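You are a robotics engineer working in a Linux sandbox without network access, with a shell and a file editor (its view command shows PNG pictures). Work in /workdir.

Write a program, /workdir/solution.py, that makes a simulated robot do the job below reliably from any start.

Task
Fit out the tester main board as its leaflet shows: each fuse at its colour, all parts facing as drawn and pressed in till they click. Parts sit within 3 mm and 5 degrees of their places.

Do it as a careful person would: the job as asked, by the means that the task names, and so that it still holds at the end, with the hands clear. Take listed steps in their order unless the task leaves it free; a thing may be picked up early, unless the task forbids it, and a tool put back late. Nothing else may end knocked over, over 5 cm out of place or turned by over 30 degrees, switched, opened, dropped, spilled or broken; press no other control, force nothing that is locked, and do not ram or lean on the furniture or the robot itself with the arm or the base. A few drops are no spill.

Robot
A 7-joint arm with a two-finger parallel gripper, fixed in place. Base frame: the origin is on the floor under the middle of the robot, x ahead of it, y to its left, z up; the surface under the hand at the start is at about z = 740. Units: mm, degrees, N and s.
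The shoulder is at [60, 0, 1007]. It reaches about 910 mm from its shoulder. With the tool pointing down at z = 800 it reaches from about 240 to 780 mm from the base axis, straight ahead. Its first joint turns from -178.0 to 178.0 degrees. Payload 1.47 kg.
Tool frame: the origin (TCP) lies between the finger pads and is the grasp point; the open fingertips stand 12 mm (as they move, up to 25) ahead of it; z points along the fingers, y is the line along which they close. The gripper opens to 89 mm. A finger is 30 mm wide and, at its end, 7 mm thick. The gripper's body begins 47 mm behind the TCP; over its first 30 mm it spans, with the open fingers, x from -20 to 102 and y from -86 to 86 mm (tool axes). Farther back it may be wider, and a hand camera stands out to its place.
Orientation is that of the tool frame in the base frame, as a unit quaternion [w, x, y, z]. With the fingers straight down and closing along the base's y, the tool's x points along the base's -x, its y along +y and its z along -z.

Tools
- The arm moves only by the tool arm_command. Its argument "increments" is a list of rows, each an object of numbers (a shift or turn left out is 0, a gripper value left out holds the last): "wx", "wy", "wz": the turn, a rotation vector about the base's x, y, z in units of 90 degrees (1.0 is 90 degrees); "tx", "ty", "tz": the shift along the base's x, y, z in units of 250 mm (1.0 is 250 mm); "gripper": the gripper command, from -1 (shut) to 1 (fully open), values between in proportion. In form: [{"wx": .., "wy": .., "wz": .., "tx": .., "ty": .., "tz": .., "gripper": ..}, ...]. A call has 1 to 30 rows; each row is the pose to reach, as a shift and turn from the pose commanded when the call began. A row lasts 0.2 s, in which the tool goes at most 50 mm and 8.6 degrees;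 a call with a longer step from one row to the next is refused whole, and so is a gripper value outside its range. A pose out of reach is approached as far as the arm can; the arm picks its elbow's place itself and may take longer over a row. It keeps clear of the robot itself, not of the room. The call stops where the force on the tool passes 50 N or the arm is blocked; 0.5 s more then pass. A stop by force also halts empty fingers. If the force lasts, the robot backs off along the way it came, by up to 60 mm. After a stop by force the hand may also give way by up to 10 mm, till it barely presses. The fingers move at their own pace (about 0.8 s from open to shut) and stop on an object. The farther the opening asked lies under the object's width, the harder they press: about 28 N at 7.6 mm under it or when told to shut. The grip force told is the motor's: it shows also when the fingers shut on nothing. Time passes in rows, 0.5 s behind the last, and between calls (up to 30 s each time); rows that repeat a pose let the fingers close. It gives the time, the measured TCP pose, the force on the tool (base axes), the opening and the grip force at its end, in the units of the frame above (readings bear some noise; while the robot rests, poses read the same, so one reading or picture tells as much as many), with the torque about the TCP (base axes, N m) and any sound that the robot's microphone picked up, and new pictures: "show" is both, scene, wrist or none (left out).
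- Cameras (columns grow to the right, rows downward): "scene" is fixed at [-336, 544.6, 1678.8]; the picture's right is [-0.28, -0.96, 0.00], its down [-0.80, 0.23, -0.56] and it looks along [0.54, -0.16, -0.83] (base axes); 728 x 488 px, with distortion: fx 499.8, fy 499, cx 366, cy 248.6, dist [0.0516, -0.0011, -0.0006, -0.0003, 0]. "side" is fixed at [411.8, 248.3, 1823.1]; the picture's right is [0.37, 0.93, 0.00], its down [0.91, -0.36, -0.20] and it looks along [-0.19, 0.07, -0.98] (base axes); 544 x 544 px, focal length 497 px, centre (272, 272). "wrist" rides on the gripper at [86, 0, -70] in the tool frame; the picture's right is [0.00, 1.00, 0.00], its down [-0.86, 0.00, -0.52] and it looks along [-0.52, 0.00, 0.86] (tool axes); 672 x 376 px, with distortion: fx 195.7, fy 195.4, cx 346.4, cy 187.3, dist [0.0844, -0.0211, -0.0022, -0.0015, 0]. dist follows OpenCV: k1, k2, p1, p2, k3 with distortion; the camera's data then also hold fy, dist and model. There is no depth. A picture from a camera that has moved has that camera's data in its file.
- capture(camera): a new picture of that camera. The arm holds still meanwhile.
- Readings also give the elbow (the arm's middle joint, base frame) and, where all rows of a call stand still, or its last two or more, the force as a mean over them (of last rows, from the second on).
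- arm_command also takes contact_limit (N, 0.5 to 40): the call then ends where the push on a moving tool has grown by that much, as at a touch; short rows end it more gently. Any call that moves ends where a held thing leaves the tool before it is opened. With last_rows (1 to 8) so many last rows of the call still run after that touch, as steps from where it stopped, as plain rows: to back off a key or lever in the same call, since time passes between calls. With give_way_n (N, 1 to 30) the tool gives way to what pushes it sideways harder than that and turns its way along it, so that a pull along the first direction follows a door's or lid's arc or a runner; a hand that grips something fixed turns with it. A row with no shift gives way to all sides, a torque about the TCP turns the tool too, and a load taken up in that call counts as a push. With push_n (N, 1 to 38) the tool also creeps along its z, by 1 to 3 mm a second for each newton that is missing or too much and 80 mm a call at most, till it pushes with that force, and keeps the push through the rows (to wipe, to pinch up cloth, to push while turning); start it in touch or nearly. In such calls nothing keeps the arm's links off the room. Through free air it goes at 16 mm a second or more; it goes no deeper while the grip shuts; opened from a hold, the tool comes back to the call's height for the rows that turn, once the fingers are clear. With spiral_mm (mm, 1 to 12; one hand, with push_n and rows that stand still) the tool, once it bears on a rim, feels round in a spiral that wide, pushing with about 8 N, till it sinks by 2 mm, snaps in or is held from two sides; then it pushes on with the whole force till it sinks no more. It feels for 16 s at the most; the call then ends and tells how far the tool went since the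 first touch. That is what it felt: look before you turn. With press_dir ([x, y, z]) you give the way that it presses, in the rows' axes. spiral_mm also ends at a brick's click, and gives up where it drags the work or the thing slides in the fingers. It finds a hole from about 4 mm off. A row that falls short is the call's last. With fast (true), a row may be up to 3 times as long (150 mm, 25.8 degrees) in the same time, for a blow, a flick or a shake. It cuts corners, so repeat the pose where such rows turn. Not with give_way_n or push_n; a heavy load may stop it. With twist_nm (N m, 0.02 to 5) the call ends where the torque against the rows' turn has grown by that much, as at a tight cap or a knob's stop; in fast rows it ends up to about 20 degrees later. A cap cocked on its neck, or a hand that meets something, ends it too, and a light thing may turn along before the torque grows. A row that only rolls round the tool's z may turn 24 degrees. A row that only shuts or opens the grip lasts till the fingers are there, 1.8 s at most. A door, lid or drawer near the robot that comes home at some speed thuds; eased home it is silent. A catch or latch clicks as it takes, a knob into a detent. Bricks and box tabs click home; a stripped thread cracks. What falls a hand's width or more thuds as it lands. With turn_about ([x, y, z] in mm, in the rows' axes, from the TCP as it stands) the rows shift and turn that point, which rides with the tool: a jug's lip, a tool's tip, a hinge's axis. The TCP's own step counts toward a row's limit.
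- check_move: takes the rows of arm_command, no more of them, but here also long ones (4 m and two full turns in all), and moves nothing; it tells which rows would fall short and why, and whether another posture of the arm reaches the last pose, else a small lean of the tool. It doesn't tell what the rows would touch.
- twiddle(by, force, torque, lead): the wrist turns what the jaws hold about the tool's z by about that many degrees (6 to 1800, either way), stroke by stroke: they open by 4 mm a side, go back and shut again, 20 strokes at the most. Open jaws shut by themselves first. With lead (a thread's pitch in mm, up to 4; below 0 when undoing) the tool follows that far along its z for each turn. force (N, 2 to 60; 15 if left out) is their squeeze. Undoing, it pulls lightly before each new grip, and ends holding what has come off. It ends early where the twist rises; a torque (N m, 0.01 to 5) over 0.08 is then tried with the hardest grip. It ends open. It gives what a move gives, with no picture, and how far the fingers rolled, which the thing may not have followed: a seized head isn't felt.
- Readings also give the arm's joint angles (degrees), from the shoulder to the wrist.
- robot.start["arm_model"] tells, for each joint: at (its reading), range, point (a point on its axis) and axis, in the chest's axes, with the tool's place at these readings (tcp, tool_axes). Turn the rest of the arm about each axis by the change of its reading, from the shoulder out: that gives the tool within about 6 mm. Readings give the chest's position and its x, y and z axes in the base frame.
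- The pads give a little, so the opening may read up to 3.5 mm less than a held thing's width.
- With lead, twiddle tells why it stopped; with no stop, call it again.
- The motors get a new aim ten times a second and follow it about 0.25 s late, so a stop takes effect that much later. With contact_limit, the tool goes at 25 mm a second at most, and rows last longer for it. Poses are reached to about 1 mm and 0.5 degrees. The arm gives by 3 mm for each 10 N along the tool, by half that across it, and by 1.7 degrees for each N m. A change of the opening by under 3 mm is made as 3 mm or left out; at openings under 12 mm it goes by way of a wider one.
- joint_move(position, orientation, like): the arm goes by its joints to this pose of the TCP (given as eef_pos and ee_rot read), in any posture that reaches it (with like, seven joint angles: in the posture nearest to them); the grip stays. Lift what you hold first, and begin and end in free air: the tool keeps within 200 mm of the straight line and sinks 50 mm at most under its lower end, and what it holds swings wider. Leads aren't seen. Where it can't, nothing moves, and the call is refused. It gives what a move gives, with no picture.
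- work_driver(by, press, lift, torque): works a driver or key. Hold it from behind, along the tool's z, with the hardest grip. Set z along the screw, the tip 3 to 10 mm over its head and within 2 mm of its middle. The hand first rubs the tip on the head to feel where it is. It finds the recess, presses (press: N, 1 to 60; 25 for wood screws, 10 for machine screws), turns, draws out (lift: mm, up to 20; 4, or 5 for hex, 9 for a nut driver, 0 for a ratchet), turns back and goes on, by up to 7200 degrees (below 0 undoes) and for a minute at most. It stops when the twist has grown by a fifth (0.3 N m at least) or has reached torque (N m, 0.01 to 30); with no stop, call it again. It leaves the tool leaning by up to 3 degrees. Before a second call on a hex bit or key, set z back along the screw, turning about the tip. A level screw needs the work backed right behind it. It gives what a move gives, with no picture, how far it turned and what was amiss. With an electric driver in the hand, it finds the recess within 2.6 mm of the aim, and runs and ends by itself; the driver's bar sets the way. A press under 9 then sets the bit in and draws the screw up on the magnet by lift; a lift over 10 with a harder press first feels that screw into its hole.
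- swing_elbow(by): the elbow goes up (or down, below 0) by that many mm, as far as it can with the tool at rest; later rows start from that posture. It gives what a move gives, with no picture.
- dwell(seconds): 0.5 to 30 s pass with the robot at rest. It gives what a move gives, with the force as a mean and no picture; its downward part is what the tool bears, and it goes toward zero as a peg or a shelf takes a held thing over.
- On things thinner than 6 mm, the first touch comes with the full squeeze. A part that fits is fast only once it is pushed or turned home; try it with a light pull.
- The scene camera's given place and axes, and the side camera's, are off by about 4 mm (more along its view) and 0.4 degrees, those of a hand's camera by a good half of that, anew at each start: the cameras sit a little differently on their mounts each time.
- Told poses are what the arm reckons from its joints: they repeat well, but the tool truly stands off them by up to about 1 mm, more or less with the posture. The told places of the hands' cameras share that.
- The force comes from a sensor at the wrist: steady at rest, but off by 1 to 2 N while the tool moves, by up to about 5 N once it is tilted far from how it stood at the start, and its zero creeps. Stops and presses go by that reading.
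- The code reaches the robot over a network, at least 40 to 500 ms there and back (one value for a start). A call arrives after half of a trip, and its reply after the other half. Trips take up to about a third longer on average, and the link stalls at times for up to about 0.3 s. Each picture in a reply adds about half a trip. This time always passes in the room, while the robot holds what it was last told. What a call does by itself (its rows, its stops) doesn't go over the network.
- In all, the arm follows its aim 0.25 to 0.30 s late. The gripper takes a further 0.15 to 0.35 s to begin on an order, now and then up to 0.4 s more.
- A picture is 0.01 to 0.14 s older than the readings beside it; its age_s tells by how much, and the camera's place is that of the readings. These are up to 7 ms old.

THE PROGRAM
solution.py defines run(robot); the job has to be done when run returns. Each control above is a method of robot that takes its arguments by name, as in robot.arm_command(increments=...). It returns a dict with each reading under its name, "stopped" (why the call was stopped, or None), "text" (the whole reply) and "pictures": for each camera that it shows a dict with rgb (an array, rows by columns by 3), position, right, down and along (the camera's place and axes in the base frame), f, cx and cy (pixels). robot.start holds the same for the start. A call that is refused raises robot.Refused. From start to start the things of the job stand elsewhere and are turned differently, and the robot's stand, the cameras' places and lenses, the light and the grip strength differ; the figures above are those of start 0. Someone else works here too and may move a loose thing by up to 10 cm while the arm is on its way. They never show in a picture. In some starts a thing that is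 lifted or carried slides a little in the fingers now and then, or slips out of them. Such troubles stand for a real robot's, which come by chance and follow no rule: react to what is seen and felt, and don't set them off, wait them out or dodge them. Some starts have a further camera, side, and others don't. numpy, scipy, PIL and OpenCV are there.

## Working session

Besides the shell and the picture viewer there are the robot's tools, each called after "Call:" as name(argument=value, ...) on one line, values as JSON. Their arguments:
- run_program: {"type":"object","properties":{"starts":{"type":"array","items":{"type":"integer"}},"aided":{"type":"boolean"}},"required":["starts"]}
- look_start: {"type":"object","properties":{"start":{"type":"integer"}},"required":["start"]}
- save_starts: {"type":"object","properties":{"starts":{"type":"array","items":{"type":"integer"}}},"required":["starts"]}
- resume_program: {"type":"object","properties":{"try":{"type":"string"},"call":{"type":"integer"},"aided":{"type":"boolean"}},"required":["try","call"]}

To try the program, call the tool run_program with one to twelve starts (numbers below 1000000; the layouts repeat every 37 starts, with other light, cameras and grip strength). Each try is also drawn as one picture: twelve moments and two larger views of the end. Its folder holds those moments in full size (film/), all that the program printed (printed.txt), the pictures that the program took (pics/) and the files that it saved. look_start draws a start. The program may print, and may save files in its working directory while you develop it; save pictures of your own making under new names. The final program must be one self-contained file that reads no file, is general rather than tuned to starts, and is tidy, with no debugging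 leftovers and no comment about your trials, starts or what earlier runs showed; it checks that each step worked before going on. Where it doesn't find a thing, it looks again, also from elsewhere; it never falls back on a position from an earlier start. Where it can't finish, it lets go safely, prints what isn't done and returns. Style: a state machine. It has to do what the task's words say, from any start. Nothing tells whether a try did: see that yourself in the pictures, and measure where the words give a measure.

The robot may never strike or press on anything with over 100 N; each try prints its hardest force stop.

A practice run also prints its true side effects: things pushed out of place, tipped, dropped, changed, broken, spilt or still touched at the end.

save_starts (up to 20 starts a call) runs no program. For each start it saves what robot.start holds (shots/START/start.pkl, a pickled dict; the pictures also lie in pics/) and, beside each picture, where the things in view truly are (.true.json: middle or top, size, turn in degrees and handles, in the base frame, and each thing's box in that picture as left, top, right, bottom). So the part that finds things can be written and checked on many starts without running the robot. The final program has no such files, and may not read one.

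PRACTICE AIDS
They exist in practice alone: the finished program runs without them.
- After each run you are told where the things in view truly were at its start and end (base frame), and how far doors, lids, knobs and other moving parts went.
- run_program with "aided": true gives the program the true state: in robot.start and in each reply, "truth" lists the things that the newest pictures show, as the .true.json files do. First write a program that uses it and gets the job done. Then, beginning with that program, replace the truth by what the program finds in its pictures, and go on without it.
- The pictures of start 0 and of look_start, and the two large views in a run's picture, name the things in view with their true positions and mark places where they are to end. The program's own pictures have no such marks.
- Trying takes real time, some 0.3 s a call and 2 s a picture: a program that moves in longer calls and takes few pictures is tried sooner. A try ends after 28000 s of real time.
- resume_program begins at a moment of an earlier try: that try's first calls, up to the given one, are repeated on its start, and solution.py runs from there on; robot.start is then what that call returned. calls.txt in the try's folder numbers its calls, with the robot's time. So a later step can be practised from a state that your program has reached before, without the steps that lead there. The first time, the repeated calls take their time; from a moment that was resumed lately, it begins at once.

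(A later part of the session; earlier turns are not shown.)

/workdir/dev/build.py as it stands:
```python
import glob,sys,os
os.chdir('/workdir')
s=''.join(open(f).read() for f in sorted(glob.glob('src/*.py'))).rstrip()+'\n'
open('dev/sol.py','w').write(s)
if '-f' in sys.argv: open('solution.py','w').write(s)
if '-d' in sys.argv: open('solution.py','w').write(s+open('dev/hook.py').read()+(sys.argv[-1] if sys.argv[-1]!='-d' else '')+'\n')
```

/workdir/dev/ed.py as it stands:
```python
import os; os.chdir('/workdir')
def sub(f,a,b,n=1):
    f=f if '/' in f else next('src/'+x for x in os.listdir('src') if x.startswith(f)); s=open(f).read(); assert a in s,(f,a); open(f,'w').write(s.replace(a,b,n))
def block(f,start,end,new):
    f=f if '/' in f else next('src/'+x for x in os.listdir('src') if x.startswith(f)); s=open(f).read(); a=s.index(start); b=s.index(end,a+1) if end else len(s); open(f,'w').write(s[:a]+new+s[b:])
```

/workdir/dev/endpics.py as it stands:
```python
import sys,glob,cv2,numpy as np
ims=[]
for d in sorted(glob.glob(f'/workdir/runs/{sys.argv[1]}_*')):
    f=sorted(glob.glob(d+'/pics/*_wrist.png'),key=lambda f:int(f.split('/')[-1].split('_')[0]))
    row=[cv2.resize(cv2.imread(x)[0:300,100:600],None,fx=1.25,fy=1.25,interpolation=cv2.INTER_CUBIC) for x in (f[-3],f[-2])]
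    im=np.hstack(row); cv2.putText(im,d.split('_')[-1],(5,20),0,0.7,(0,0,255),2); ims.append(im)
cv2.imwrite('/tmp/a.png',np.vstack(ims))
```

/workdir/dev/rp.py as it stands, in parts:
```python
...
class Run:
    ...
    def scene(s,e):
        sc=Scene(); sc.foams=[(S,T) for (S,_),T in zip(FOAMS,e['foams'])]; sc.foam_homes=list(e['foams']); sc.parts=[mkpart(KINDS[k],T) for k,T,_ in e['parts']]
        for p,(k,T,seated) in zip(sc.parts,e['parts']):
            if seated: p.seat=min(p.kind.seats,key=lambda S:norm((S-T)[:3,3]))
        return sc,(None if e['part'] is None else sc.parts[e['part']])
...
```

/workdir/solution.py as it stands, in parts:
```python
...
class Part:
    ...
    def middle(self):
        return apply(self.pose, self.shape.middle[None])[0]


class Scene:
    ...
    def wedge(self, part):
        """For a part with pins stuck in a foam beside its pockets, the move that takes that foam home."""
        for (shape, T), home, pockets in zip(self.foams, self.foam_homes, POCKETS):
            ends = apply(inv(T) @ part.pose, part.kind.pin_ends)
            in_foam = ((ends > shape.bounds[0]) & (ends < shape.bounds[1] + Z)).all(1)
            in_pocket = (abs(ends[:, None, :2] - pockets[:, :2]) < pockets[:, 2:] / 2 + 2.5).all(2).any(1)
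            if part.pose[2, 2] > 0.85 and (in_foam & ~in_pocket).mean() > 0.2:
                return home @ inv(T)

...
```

```bash
cd /workdir; for s in 33 35 36; do echo == $s; cut -c1-170 runs/056_start$s/log.txt | head -30; done; cd dev; export OMP_NUM_THREADS=1 OPENBLAS_NUM_THREADS=1; python3 - <<'EOF'
from ed import *
sub('34','(in_foam & ~in_pocket).mean() > 0.3','(in_foam & ~in_pocket).mean() > 0.2')
EOF
python3 build.py; python3 - <<'EOF'
from rp import *
n=0
for d in sorted(glob.glob('/workdir/runs/0*/events.pkl')):
    name=d.split('/')[3]
    if name[:3] not in ('028','040','044','047','052','056'): continue
    r=Run(name)
    if not r.first: continue
    n+=1; sc,_=r.scene(r.first); w=[(p.kind.name,p.middle.round().tolist()) for p in sc.parts if sc.wedge(p) is not None]
    if w: print(name,int(name.split('start')[1])%37,w)
print(n,'surveys')
EOF
cd ..; python3 dev/build.py -f; python3 -m py_compile solution.py
```

```text
== 33
SURVEY 23 parts 17 cpu18 missing [] mount [0.3,-0,0.2,0.1,0,-0.3]
[121s] PLAN controller [-407,-82,-5] up[0.0,0.0,1.0] x h13 +14 0>0 s4.0 IN 113 cpu1 q 3.21 l 2313
  confirm 24 True [-0.3,-0.1,-0.1] q [2.8,2.8] a 1222
  TROUBLE the part slipped out of the fingers [-80,65,140] w 0.00 the held thing left the tool; the commanded pose is now the measured one [15,2,-2,128,-0,50,-10]
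  EXAMINE [-80,65,0] [25, 26, 27] cpu1 dropped []
    new controller [-47,117,19.7] [0,-0.5,-0.8] q 2.25 l 73
[176s] PLAN controller [-47,117,20] up[0.0,-0.5,-0.8] x h9 +14 -17>15 s-10.4 park[-355,10]up[0,0,-1] cpu1
  EXAMINE [-47,117,19.7] [28, 29, 30] cpu1 dropped []
    [0.4,-9.3,-9,22.3,2.1,-3] controller [-47,108,11.3] [0,-0.8,-0.6] q 3.59 l 323
[191s] PLAN controller [-47,108,11] up[0.0,-0.8,-0.6] x h6 +14 24>-30 s-10.5 park[-355,10]up[0,0,-1] cpu1
  confirm 31 True [0.2,-0.2,-0.1] q [3.7,3.7] a 491
  inhand 32 [-0.3,0.3,-0.3,-0,0,0] c 1.87 e 0.49 a 326 w 26.10 [1.8,1.4,1.8]
[224s] PLAN controller [-355,10,-5] up[-0.0,-0.0,-1.0] y h5 +4 -30>51 s-6.0 park[-357,-60]up[1,0,0] cpu0
  confirm 33 True [1.1,-0.4,0.1] q [2.7,2.7] a 1277
  inhand 34 [-0.2,0.1,-0.2,-0,-0,-0] c 1.77 e 0.77 a 934 w 53.80 [3.3,2.8,3.3]
[255s] PLAN controller [-355,-60,-1] up[1.0,0.0,-0.2] y h5 +14 -31>48 s-2.6 park[-355,-61]up[0,0,1] cpu0
  confirm 35 False [0,0,0] q [1.4,1.4] a 1366
  EXAMINE [-355,-60,-0.9] [36, 37, 38] cpu1 dropped []
    [0.6,0.1,-0.3,0.4,-2.5,-0.3] controller [-354,-60,-1.1] [1,-0,-0.1] q 3.31 l 966
[278s] PLAN controller [-354,-60,-1] up[1.0,-0.0,-0.1] y h5 +14 -29>48 s-1.9 park[-355,-61]up[0,0,1] cpu0
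  confirm 39 False [0,0,0] q [1.5,1.5] a 1378
  inhand 40 [-0,0.8,-0,-0,-0,-0] c 0.97 e 0.70 a 1433 w 55.00 [2.8,1.1,2.8]
[311s] PLAN controller [-355,-60,-5] up[0.0,0.0,1.0] x h13 +14 0>0 s3.0 IN 113 cpu0
  confirm 41 True [-3.9,-4.7,-0.5] q [1.2,2.9] a 1216
  EXAMINE [-359,-65,-4.7] [42, 43, 44] cpu2 dropped []
    [0.2,-0.4,0,0,-0,-0] controller [-359,-65,-4.7] [-0,0,1] q 3.22 l 2540
[333s] PLAN controller [-359,-65,-5] up[-0.0,0.0,1.0] x h13 +14 0>0 s2.9 IN 113 cpu0
  confirm 45 True [0.1,-0.1,-0.1] q [2.9,2.9] a 1218
  inhand 46 [-0.3,0,-0.2,0,0,0] c 2.26 e 0.64 a 1061 w 24.20 [3.5,2.4,3.5]
  push False 13 from [0,0.6,9.2] to [0.5,0.9,6.5,-0.2,0.3,0] 7s Fmax [-0.1,-3.7,13.2] 
== 35
SURVEY 23 parts 17 cpu19 missing [] mount [1.6,2.3,1.4,-0.1,-0.3,-0.2]
[112s] PLAN controller [-413,-24,-5] up[0.0,0.0,1.0] x h13 +14 0>0 s2.9 IN 113 cpu0 q 2.60 l 1460
  confirm 24 True [0.3,-0,-0] q [2.7,2.7] a 1228
  inhand 25 [0,0.2,0,0,0,0] c 2.04 e 0.68 a 1078 w 24.00 [3.5,2.3,3.5]
  push False 13 from [-0.4,-0.1,8.8] to [0.4,0.5,5.7,-0.3,0.3,-0.1] 8s Fmax [-0,-3.1,14.2] 
  SPIRAL False  from [0.4,0.5,5.7] to [0.2,-2.1,4,2.1,0.3,0.1] 8s Fmax   it sank and bears again, or is h
  push True 30 from [0.2,-2.1,4] to [0.2,-1.5,1.2,2.1,0.3,0] 8s Fmax [-0.7,-3,14.7] 
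END 188.30 pictures 25 cpu 26.11 troubles 0
== 36
SURVEY 23 parts 16 cpu17 missing ['orange fuse'] mount [-0.6,1.3,3.7,-0,0,-0]
[116s] PLAN relay [-240,-106,20] up[0.0,-0.0,1.0] x h18 +14 0>0 s4.7 IN -108 cpu1 q 3.87 l 55
  EXAMINE [-240,-106,19.7] [24, 25, 26] cpu2 dropped []
    [0.2,0.1,0.1,-0,0,-0] relay [-239,-106,19.8] [0,-0,1] q 4.37 l 63
    [0.1,-0.1,-0.6,-0.8,0.5,-0.1] green fuse [-228,-161,-10.5] [0,1,0.1] q 3.94 l 3273
[149s] PLAN relay [-239,-106,20] up[0.0,-0.0,1.0] x h18 +14 0>0 s4.7 IN -108 cpu0 q 4.37 l 63
  confirm 27 True [0.1,-0.1,0.5] q [4,4] a 990
  HANG
  pink 28 13955 [-239,-106,92] 167.80
  wait 201.00 [-239,-106,65] F [-0.3,-0,-1] w 28.10
  pink 29 5995 [-239,-106,92] 203.20
  pink 30 8294 [-239,-106,91] 268.80
  pink 31 8199 [-240,-106,92] 365.30
  TROUBLE the relay does not come up [-240,-106,92] w 28.10  [82,19,6,114,-3,48,-46]
  ease left 65.41 [0.6,0.2,65] F [-0.3,-1.1,2.1] stopped in row 2: the force on the tool chang
  EXAMINE [-240,-106,0] [32, 33, 34] cpu2 dropped []
    [0.2,-0.1,0,0,-0,-0.6] green fuse [-228,-161,-10.5] [0,1,0.1] q 3.18 l 2600
  EXAMINE [-239,-106,7.1] [35, 36, 37] cpu2 dropped []
    [0,-0.1,0,0,-0,-0.2] green fuse [-228,-161,-10.5] [0,1,0.1] q 3.66 l 3092
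  EXAMINE [-239,-106,62] [38, 39, 40] cpu1 dropped []
    [-0,-0,-0,-0,-0,-0] green fuse [-228,-161,-10.5] [0,1,0.1] q 3.65 l 3086
END 417.90 pictures 40 cpu 32.69 troubles 1
028_start41 4 [('orange fuse', [-289.0, -54.0, 2.0])]
040_start75 1 [('orange fuse', [-275.0, -47.0, 11.0])]
040_start83 9 [('orange fuse', [-277.0, 34.0, 11.0])]
040_start94 20 [('green fuse', [-245.0, -75.0, 11.0])]
044_start118 7 [('red fuse', [-298.0, -27.0, 11.0])]
044_start131 20 [('green fuse', [-244.0, -75.0, 11.0])]
047_start112 1 [('orange fuse', [-275.0, -46.0, 11.0])]
052_start112 1 [('orange fuse', [-275.0, -46.0, 11.0])]
052_start118 7 [('red fuse', [-298.0, -27.0, 11.0])]
052_start131 20 [('green fuse', [-244.0, -75.0, 11.0])]
052_start38 1 [('orange fuse', [-275.0, -46.0, 11.0])]
052_start75 1 [('orange fuse', [-275.0, -46.0, 11.0])]
052_start83 9 [('orange fuse', [-276.0, 34.0, 11.0])]
056_start36 36 [('relay', [-240.0, -106.0, 20.0])]
47 surveys
```

```bash
cd /workdir && ls -la solution.py && wc -l solution.py && python3 -m py_compile solution.py && tail -40 solution.py; ls; nproc; free -m
```

```text
-rw-r--r-- 1 agent agent 114281 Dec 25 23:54 solution.py
2197 solution.py
        if self.holding and arm.width > 4:
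            self.suspects.append(self.plan.goal[:3, 3])
            if self.plan is not self.way_back:
                self.plan = self.way_back
                return self.carry
            arm.ease_to(lifted(arm.tool, TABLE - arm.tool[2, 3]), 3)
        if self.holding:
            self.scene.drop(self.plan.part)
        self.holding, arm.load = False, arm.load[:0]
        if arm.width > 4:
            arm.grip(arm.width + 6)
        arm.line(backed(arm.tool), 8)
        if not self.surveys or self.arm.gain is None:
            return self.survey
        self.suspects.append(place)
        return self.choose

    # ------------------------------------------------------------ ending

    def check(self):
        """Looks the board over; parts that do not show in their seats count as loose again."""
        self.checks += 1
        views = self.tour(BOARD_VIEWS)
        wrong = [part for part in self.scene.parts if part.seat is not None and not self.scene.in_seat(part, views)]
        for part in wrong:
            print(f"A {part.kind.name} does not sit right.")
            part.seat, part.pressed = None, False
            self.suspects.append(part.middle)
        self.steps = list(STEPS)
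        return self.choose if wrong and self.checks < 3 else self.finish

    def finish(self):
        """Takes the open hand well clear of the board."""
        self.arm.rise(self.relief())
        self.arm.grip(89)
        self.arm.line(lifted(self.arm.tool, max(0, 150 - self.arm.tool[2, 3])))


def run(robot):
    Job(robot).run()
__pycache__
dev
pics
runs
shots
solution.py
src
start0
2
               total        used        free      shared  buff/cache   available
Mem:            3984         359        3520          13         354        3625
Swap:              0           0           0
```

Call:
run_program(starts=[70,72,158,159,160])

```text
start 70: the program ran to its end; ended at 1445 s after 1017 calls; force stops 0; side effects: none; picture: runs/057_start70/film.png
truly, at the start (base frame, mm): load module middle [409.0, -362.0, 754.0], turned -1.0 degrees; load module middle [388.0, -161.0, 752.0], turned 1.0 degrees; load module middle [468.0, -336.0, 754.0], turned 163.0 degrees; load module middle [274.0, -262.0, 754.0], turned -120.0 degrees; blue relay middle [595.0, 267.0, 751.0], turned -13.0 degrees; blue relay middle [530.0, -24.0, 757.0], turned 0.0 degrees; blue relay middle [387.0, 180.0, 758.0], turned 136.0 degrees; blue relay middle [269.0, 138.0, 751.0], turned -70.0 degrees; green blade fuse middle [298.0, 179.0, 744.0], turned 128.0 degrees; red blade fuse middle [420.0, 307.0, 765.0], turned -90.0 degrees; yellow blade fuse middle [420.0, 243.0, 765.0], turned -90.0 degrees; orange blade fuse middle [279.0, 387.0, 744.0], turned -9.0 degrees; green terminal block middle [536.0, -357.0, 747.0], turned 115.0 degrees; green terminal block middle [308.0, -111.0, 747.0], turned 162.0 degrees; green terminal block middle [463.0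, -143.0, 749.0], turned -70.0 degrees; green terminal block middle [449.0, -8.0, 768.0], turned 170.0 degrees
truly, at the end (base frame, mm): load module middle [492.0, 128.0, 770.0], turned -91.0 degrees; load module middle [493.0, -40.0, 770.0], turned -91.0 degrees; load module middle [493.0, 16.0, 770.0], turned -90.0 degrees; load module middle [493.0, 73.0, 770.0], turned -90.0 degrees; blue relay middle [455.0, 16.0, 778.0], turned -90.0 degrees; blue relay middle [454.0, 129.0, 778.0], turned -90.0 degrees; blue relay middle [455.0, -40.0, 778.0], turned -90.0 degrees; blue relay middle [454.0, 72.0, 778.0], turned -90.0 degrees; green blade fuse middle [415.0, 129.0, 774.0], turned 90.0 degrees; red blade fuse middle [415.0, 73.0, 774.0], turned -90.0 degrees; yellow blade fuse middle [415.0, 16.0, 773.0], turned -90.0 degrees; orange blade fuse middle [415.0, -40.0, 773.0], turned 90.0 degrees; green terminal block middle [377.0, -40.0, 771.0], turned -90.0 degrees; green terminal block middle [377.0, 72.0, 771.0], turned -90.0 degrees; green terminal block middle [377.0, 16.0, 771.0], turned -90.0 degrees; green terminal block middle [377.0, 128.0, 771.0], turned -90.0 degrees
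All parts are fitted.

start 72: the program ran to its end; ended at 1650 s after 1048 calls; force stops 0; side effects: none; picture: runs/057_start72/film.png
truly, at the start (base frame, mm): load module middle [448.0, 122.0, 754.0], turned -109.0 degrees; load module middle [499.0, 353.0, 754.0], turned -68.0 degrees; load module middle [445.0, 301.0, 756.0], turned 83.0 degrees; load module middle [354.0, 237.0, 754.0], turned 107.0 degrees; blue relay middle [245.0, 352.0, 754.0], turned -6.0 degrees; blue relay middle [183.0, 526.0, 751.0], turned 110.0 degrees; blue relay middle [129.0, 391.0, 751.0], turned 162.0 degrees; blue relay middle [400.0, 457.0, 775.0], turned 141.0 degrees; green blade fuse middle [263.0, 735.0, 744.0], turned 104.0 degrees; red blade fuse middle [115.0, 620.0, 765.0], turned -45.0 degrees; yellow blade fuse middle [217.0, 565.0, 746.0], turned 53.0 degrees; orange blade fuse middle [111.0, 706.0, 744.0], turned -173.0 degrees; green terminal block middle [673.0, 263.0, 747.0], turned -39.0 degrees; green terminal block middle [544.0, 138.0, 747.0], turned -78.0 degrees; green terminal block middle [291.0, 265.0, 747.0], turned -96.0 degrees; green terminal block middle [396.0, 189.0, 747.0], turned 121.0 degrees
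truly, at the end (base frame, mm): load module middle [333.0, 506.0, 770.0], turned -45.0 degrees; load module middle [372.0, 466.0, 770.0], turned -45.0 degrees; load module middle [412.0, 426.0, 770.0], turned -45.0 degrees; load module middle [293.0, 545.0, 770.0], turned -45.0 degrees; blue relay middle [305.0, 478.0, 778.0], turned -45.0 degrees; blue relay middle [385.0, 399.0, 778.0], turned -45.0 degrees; blue relay middle [345.0, 438.0, 778.0], turned -45.0 degrees; blue relay middle [265.0, 518.0, 778.0], turned -45.0 degrees; green blade fuse middle [238.0, 490.0, 773.0], turned 135.0 degrees; red blade fuse middle [278.0, 451.0, 774.0], turned -45.0 degrees; yellow blade fuse middle [317.0, 411.0, 773.0], turned 135.0 degrees; orange blade fuse middle [357.0, 371.0, 773.0], turned 135.0 degrees; green terminal block middle [251.0, 424.0, 771.0], turned -45.0 degrees; green terminal block middle [330.0, 344.0, 771.0], turned -45.0 degrees; green terminal block middle [211.0, 463.0, 771.0], turned -45.0 degrees; green terminal block middle [291.0, 384.0, 771.0], turned -45.0 degrees
carry: the part slipped out of the fingers
carry: the part slipped out of the fingers
All parts are fitted.

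start 158: the program ran to its end; ended at 1499 s after 1020 calls; force stops 0; side effects: none; picture: runs/057_start158/film.png
truly, at the start (base frame, mm): load module middle [495.0, 404.0, 760.0], turned 3.0 degrees; load module middle [428.0, 151.0, 754.0], turned -141.0 degrees; load module middle [142.0, 386.0, 753.0], turned 18.0 degrees; load module middle [596.0, 251.0, 754.0], turned -51.0 degrees; blue relay middle [199.0, 746.0, 751.0], turned 5.0 degrees; blue relay middle [53.0, 736.0, 751.0], turned 155.0 degrees; blue relay middle [146.0, 551.0, 751.0], turned -109.0 degrees; blue relay middle [300.0, 593.0, 758.0], turned 45.0 degrees; green blade fuse middle [68.0, 455.0, 744.0], turned -145.0 degrees; red blade fuse middle [80.0, 655.0, 765.0], turned -45.0 degrees; yellow blade fuse middle [127.0, 482.0, 744.0], turned -120.0 degrees; orange blade fuse middle [-59.0, 616.0, 744.0], turned 7.0 degrees; green terminal block middle [516.0, 206.0, 747.0], turned 138.0 degrees; green terminal block middle [203.0, 337.0, 747.0], turned -110.0 degrees; green terminal block middle [372.0, 502.0, 761.0], turned -77.0 degrees; green terminal block middle [607.0, 399.0, 747.0], turned 80.0 degrees
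truly, at the end (base frame, mm): load module middle [377.0, 462.0, 770.0], turned -45.0 degrees; load module middle [337.0, 501.0, 770.0], turned -45.0 degrees; load module middle [258.0, 580.0, 770.0], turned -45.0 degrees; load module middle [297.0, 541.0, 770.0], turned -45.0 degrees; blue relay middle [349.0, 435.0, 778.0], turned -45.0 degrees; blue relay middle [270.0, 514.0, 778.0], turned -45.0 degrees; blue relay middle [230.0, 553.0, 778.0], turned -45.0 degrees; blue relay middle [310.0, 474.0, 778.0], turned -45.0 degrees; green blade fuse middle [203.0, 525.0, 773.0], turned 135.0 degrees; red blade fuse middle [242.0, 486.0, 773.0], turned -45.0 degrees; yellow blade fuse middle [282.0, 446.0, 774.0], turned 135.0 degrees; orange blade fuse middle [322.0, 407.0, 773.0], turned 135.0 degrees; green terminal block middle [255.0, 419.0, 771.0], turned -45.0 degrees; green terminal block middle [216.0, 459.0, 771.0], turned -45.0 degrees; green terminal block middle [176.0, 499.0, 771.0], turned -45.0 degrees; green terminal block middle [295.0, 380.0, 771.0], turned -45.0 degrees
All parts are fitted.

start 159: the program ran to its end; ended at 1668 s after 907 calls; force stops 3, the hardest at 50 N; side effects: none; picture: runs/057_start159/film.png
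truly, at the start (base frame, mm): load module middle [307.0, 384.0, 768.0], turned 87.0 degrees; load module middle [363.0, 182.0, 754.0], turned -166.0 degrees; load module middle [373.0, 395.0, 758.0], turned -119.0 degrees; load module middle [609.0, 350.0, 754.0], turned -78.0 degrees; blue relay middle [234.0, 599.0, 775.0], turned -48.0 degrees; blue relay middle [196.0, 662.0, 757.0], turned -59.0 degrees; blue relay middle [28.0, 778.0, 751.0], turned -166.0 degrees; blue relay middle [121.0, 439.0, 751.0], turned -42.0 degrees; green blade fuse middle [81.0, 528.0, 744.0], turned -140.0 degrees; red blade fuse middle [-25.0, 733.0, 744.0], turned 27.0 degrees; yellow blade fuse middle [90.0, 646.0, 765.0], turned -45.0 degrees; orange blade fuse middle [18.0, 665.0, 765.0], turned -45.0 degrees; green terminal block middle [186.0, 367.0, 747.0], turned -62.0 degrees; green terminal block middle [469.0, 172.0, 747.0], turned 173.0 degrees; green terminal block middle [298.0, 213.0, 747.0], turned 133.0 degrees; green terminal block middle [379.0, 225.0, 747.0], turned 34.0 degrees
truly, at the end (base frame, mm): load module middle [223.0, 616.0, 770.0], turned -45.0 degrees; load module middle [341.0, 497.0, 770.0], turned -45.0 degrees; load module middle [302.0, 537.0, 770.0], turned -46.0 degrees; load module middle [262.0, 576.0, 770.0], turned -44.0 degrees; blue relay middle [195.0, 588.0, 778.0], turned -45.0 degrees; blue relay middle [314.0, 470.0, 778.0], turned -45.0 degrees; blue relay middle [274.0, 509.0, 778.0], turned -45.0 degrees; blue relay middle [235.0, 549.0, 778.0], turned -45.0 degrees; green blade fuse middle [167.0, 561.0, 773.0], turned 135.0 degrees; red blade fuse middle [207.0, 521.0, 773.0], turned 135.0 degrees; yellow blade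 fuse middle [247.0, 482.0, 773.0], turned -45.0 degrees; orange blade fuse middle [286.0, 442.0, 774.0], turned -45.0 degrees; green terminal block middle [141.0, 534.0, 771.0], turned -45.0 degrees; green terminal block middle [220.0, 455.0, 771.0], turned -45.0 degrees; green terminal block middle [180.0, 494.0, 771.0], turned -45.0 degrees; green terminal block middle [260.0, 415.0, 771.0], turned -45.0 degrees
carry: the part slipped out of the fingers
All parts are fitted.

start 160: the program ran to its end; ended at 1876 s after 1255 calls; force stops 0; side effects: none; picture: runs/057_start160/film.png
truly, at the start (base frame, mm): load module middle [350.0, -2.0, 754.0], turned 161.0 degrees; load module middle [303.0, -172.0, 754.0], turned -177.0 degrees; load module middle [270.0, 35.0, 754.0], turned -11.0 degrees; load module middle [584.0, -163.0, 754.0], turned 157.0 degrees; blue relay middle [467.0, 513.0, 751.0], turned -144.0 degrees; blue relay middle [391.0, 524.0, 751.0], turned -155.0 degrees; blue relay middle [588.0, 516.0, 751.0], turned -101.0 degrees; blue relay middle [286.0, 210.0, 751.0], turned 12.0 degrees; green blade fuse middle [383.0, 393.0, 765.0], turned -90.0 degrees; red blade fuse middle [420.0, 457.0, 765.0], turned -90.0 degrees; yellow blade fuse middle [306.0, 277.0, 744.0], turned -154.0 degrees; orange blade fuse middle [360.0, 514.0, 744.0], turned -54.0 degrees; green terminal block middle [596.0, -81.0, 747.0], turned -65.0 degrees; green terminal block middle [507.0, -206.0, 747.0], turned -38.0 degrees; green terminal block middle [355.0, 135.0, 761.0], turned -77.0 degrees; green terminal block middle [423.0, -186.0, 747.0], turned 2.0 degrees
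truly, at the end (base frame, mm): load module middle [493.0, 278.0, 770.0], turned -90.0 degrees; load module middle [492.0, 222.0, 770.0], turned -89.0 degrees; load module middle [493.0, 166.0, 771.0], turned -90.0 degrees; load module middle [631.0, -72.0, 752.0], turned 64.0 degrees; blue relay middle [454.0, 222.0, 778.0], turned -90.0 degrees; blue relay middle [454.0, 167.0, 778.0], turned -90.0 degrees; blue relay middle [455.0, 110.0, 778.0], turned -90.0 degrees; blue relay middle [454.0, 278.0, 778.0], turned -90.0 degrees; green blade fuse middle [415.0, 279.0, 774.0], turned -90.0 degrees; red blade fuse middle [415.0, 222.0, 773.0], turned -90.0 degrees; yellow blade fuse middle [415.0, 166.0, 774.0], turned 90.0 degrees; orange blade fuse middle [415.0, 111.0, 773.0], turned 90.0 degrees; green terminal block middle [377.0, 278.0, 771.0], turned -90.0 degrees; green terminal block middle [377.0, 110.0, 771.0], turned -90.0 degrees; green terminal block middle [377.0, 222.0, 771.0], turned -90.0 degrees; green terminal block middle [377.0, 166.0, 771.0], turned -90.0 degrees
carry: the part slipped out of the fingers
carry: the part slipped out of the fingers
Not fitted: 1 load module
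```

```bash
cd /workdir && cat runs/057_start160/printed.txt; ls runs/057_start160 runs/057_start160/film; ls runs/057_start160/pics | tail -30; ls dev; python3 dev/endpics.py 057
```

```text
carry: the part slipped out of the fingers
carry: the part slipped out of the fingers
Not fitted: 1 load module
runs/057_start160:
calls.txt
film
film.png
pics
printed.txt
solution.py

runs/057_start160/film:
00_0s.png
01_47s.png
02_95s.png
03_175s.png
04_279s.png
05_430s.png
06_688s.png
07_853s.png
08_1053s.png
09_1299s.png
10_1600s.png
11_1876s.png
796_wrist.json
796_wrist.png
804_wrist.json
804_wrist.png
827_wrist.json
827_wrist.png
835_wrist.json
835_wrist.png
844_wrist.json
844_wrist.png
854_wrist.json
854_wrist.png
883_wrist.json
883_wrist.png
916_wrist.json
916_wrist.png
924_wrist.json
924_wrist.png
933_wrist.json
933_wrist.png
941_wrist.json
941_wrist.png
963_wrist.json
963_wrist.png
972_wrist.json
972_wrist.png
981_wrist.json
981_wrist.png
990_wrist.json
990_wrist.png
__pycache__
boards.pkl
build.py
c1.py
c2.py
c3.py
c39.py
c39b.py
c41.py
cal.pkl
cal.py
call.py
cf.py
collect.py
core0.py
crops.py
ctl.py
ctl2.py
d.py
dbg.py
dbg2.py
det.py
dimfit.py
ed.py
endpics.py
ev.py
fitboard.py
fitparts.py
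fo.py
fo2.py
foam.py
geo.py
grip.py
grip2.py
hook.py
inh.py
ini.py
items.pkl
items.py
kin.py
last.py
leaf.py
learn.py
lg.py
lg2.py
loc0.py
logsheet.py
mem.py
mkitems.py
mot.py
off.py
orth.py
paint_hand.txt
ph2.py
phys.py
pl.py
pu.py
rj.py
rp.py
scenes.pkl
self.py
sim.py
sol.py
st.py
strip.py
sur.py
sur2.py
t1.py
t2.py
t3.py
t4.py
t5.py
t6.py
tex.py
tex2.py
tru.py
xp.py
```

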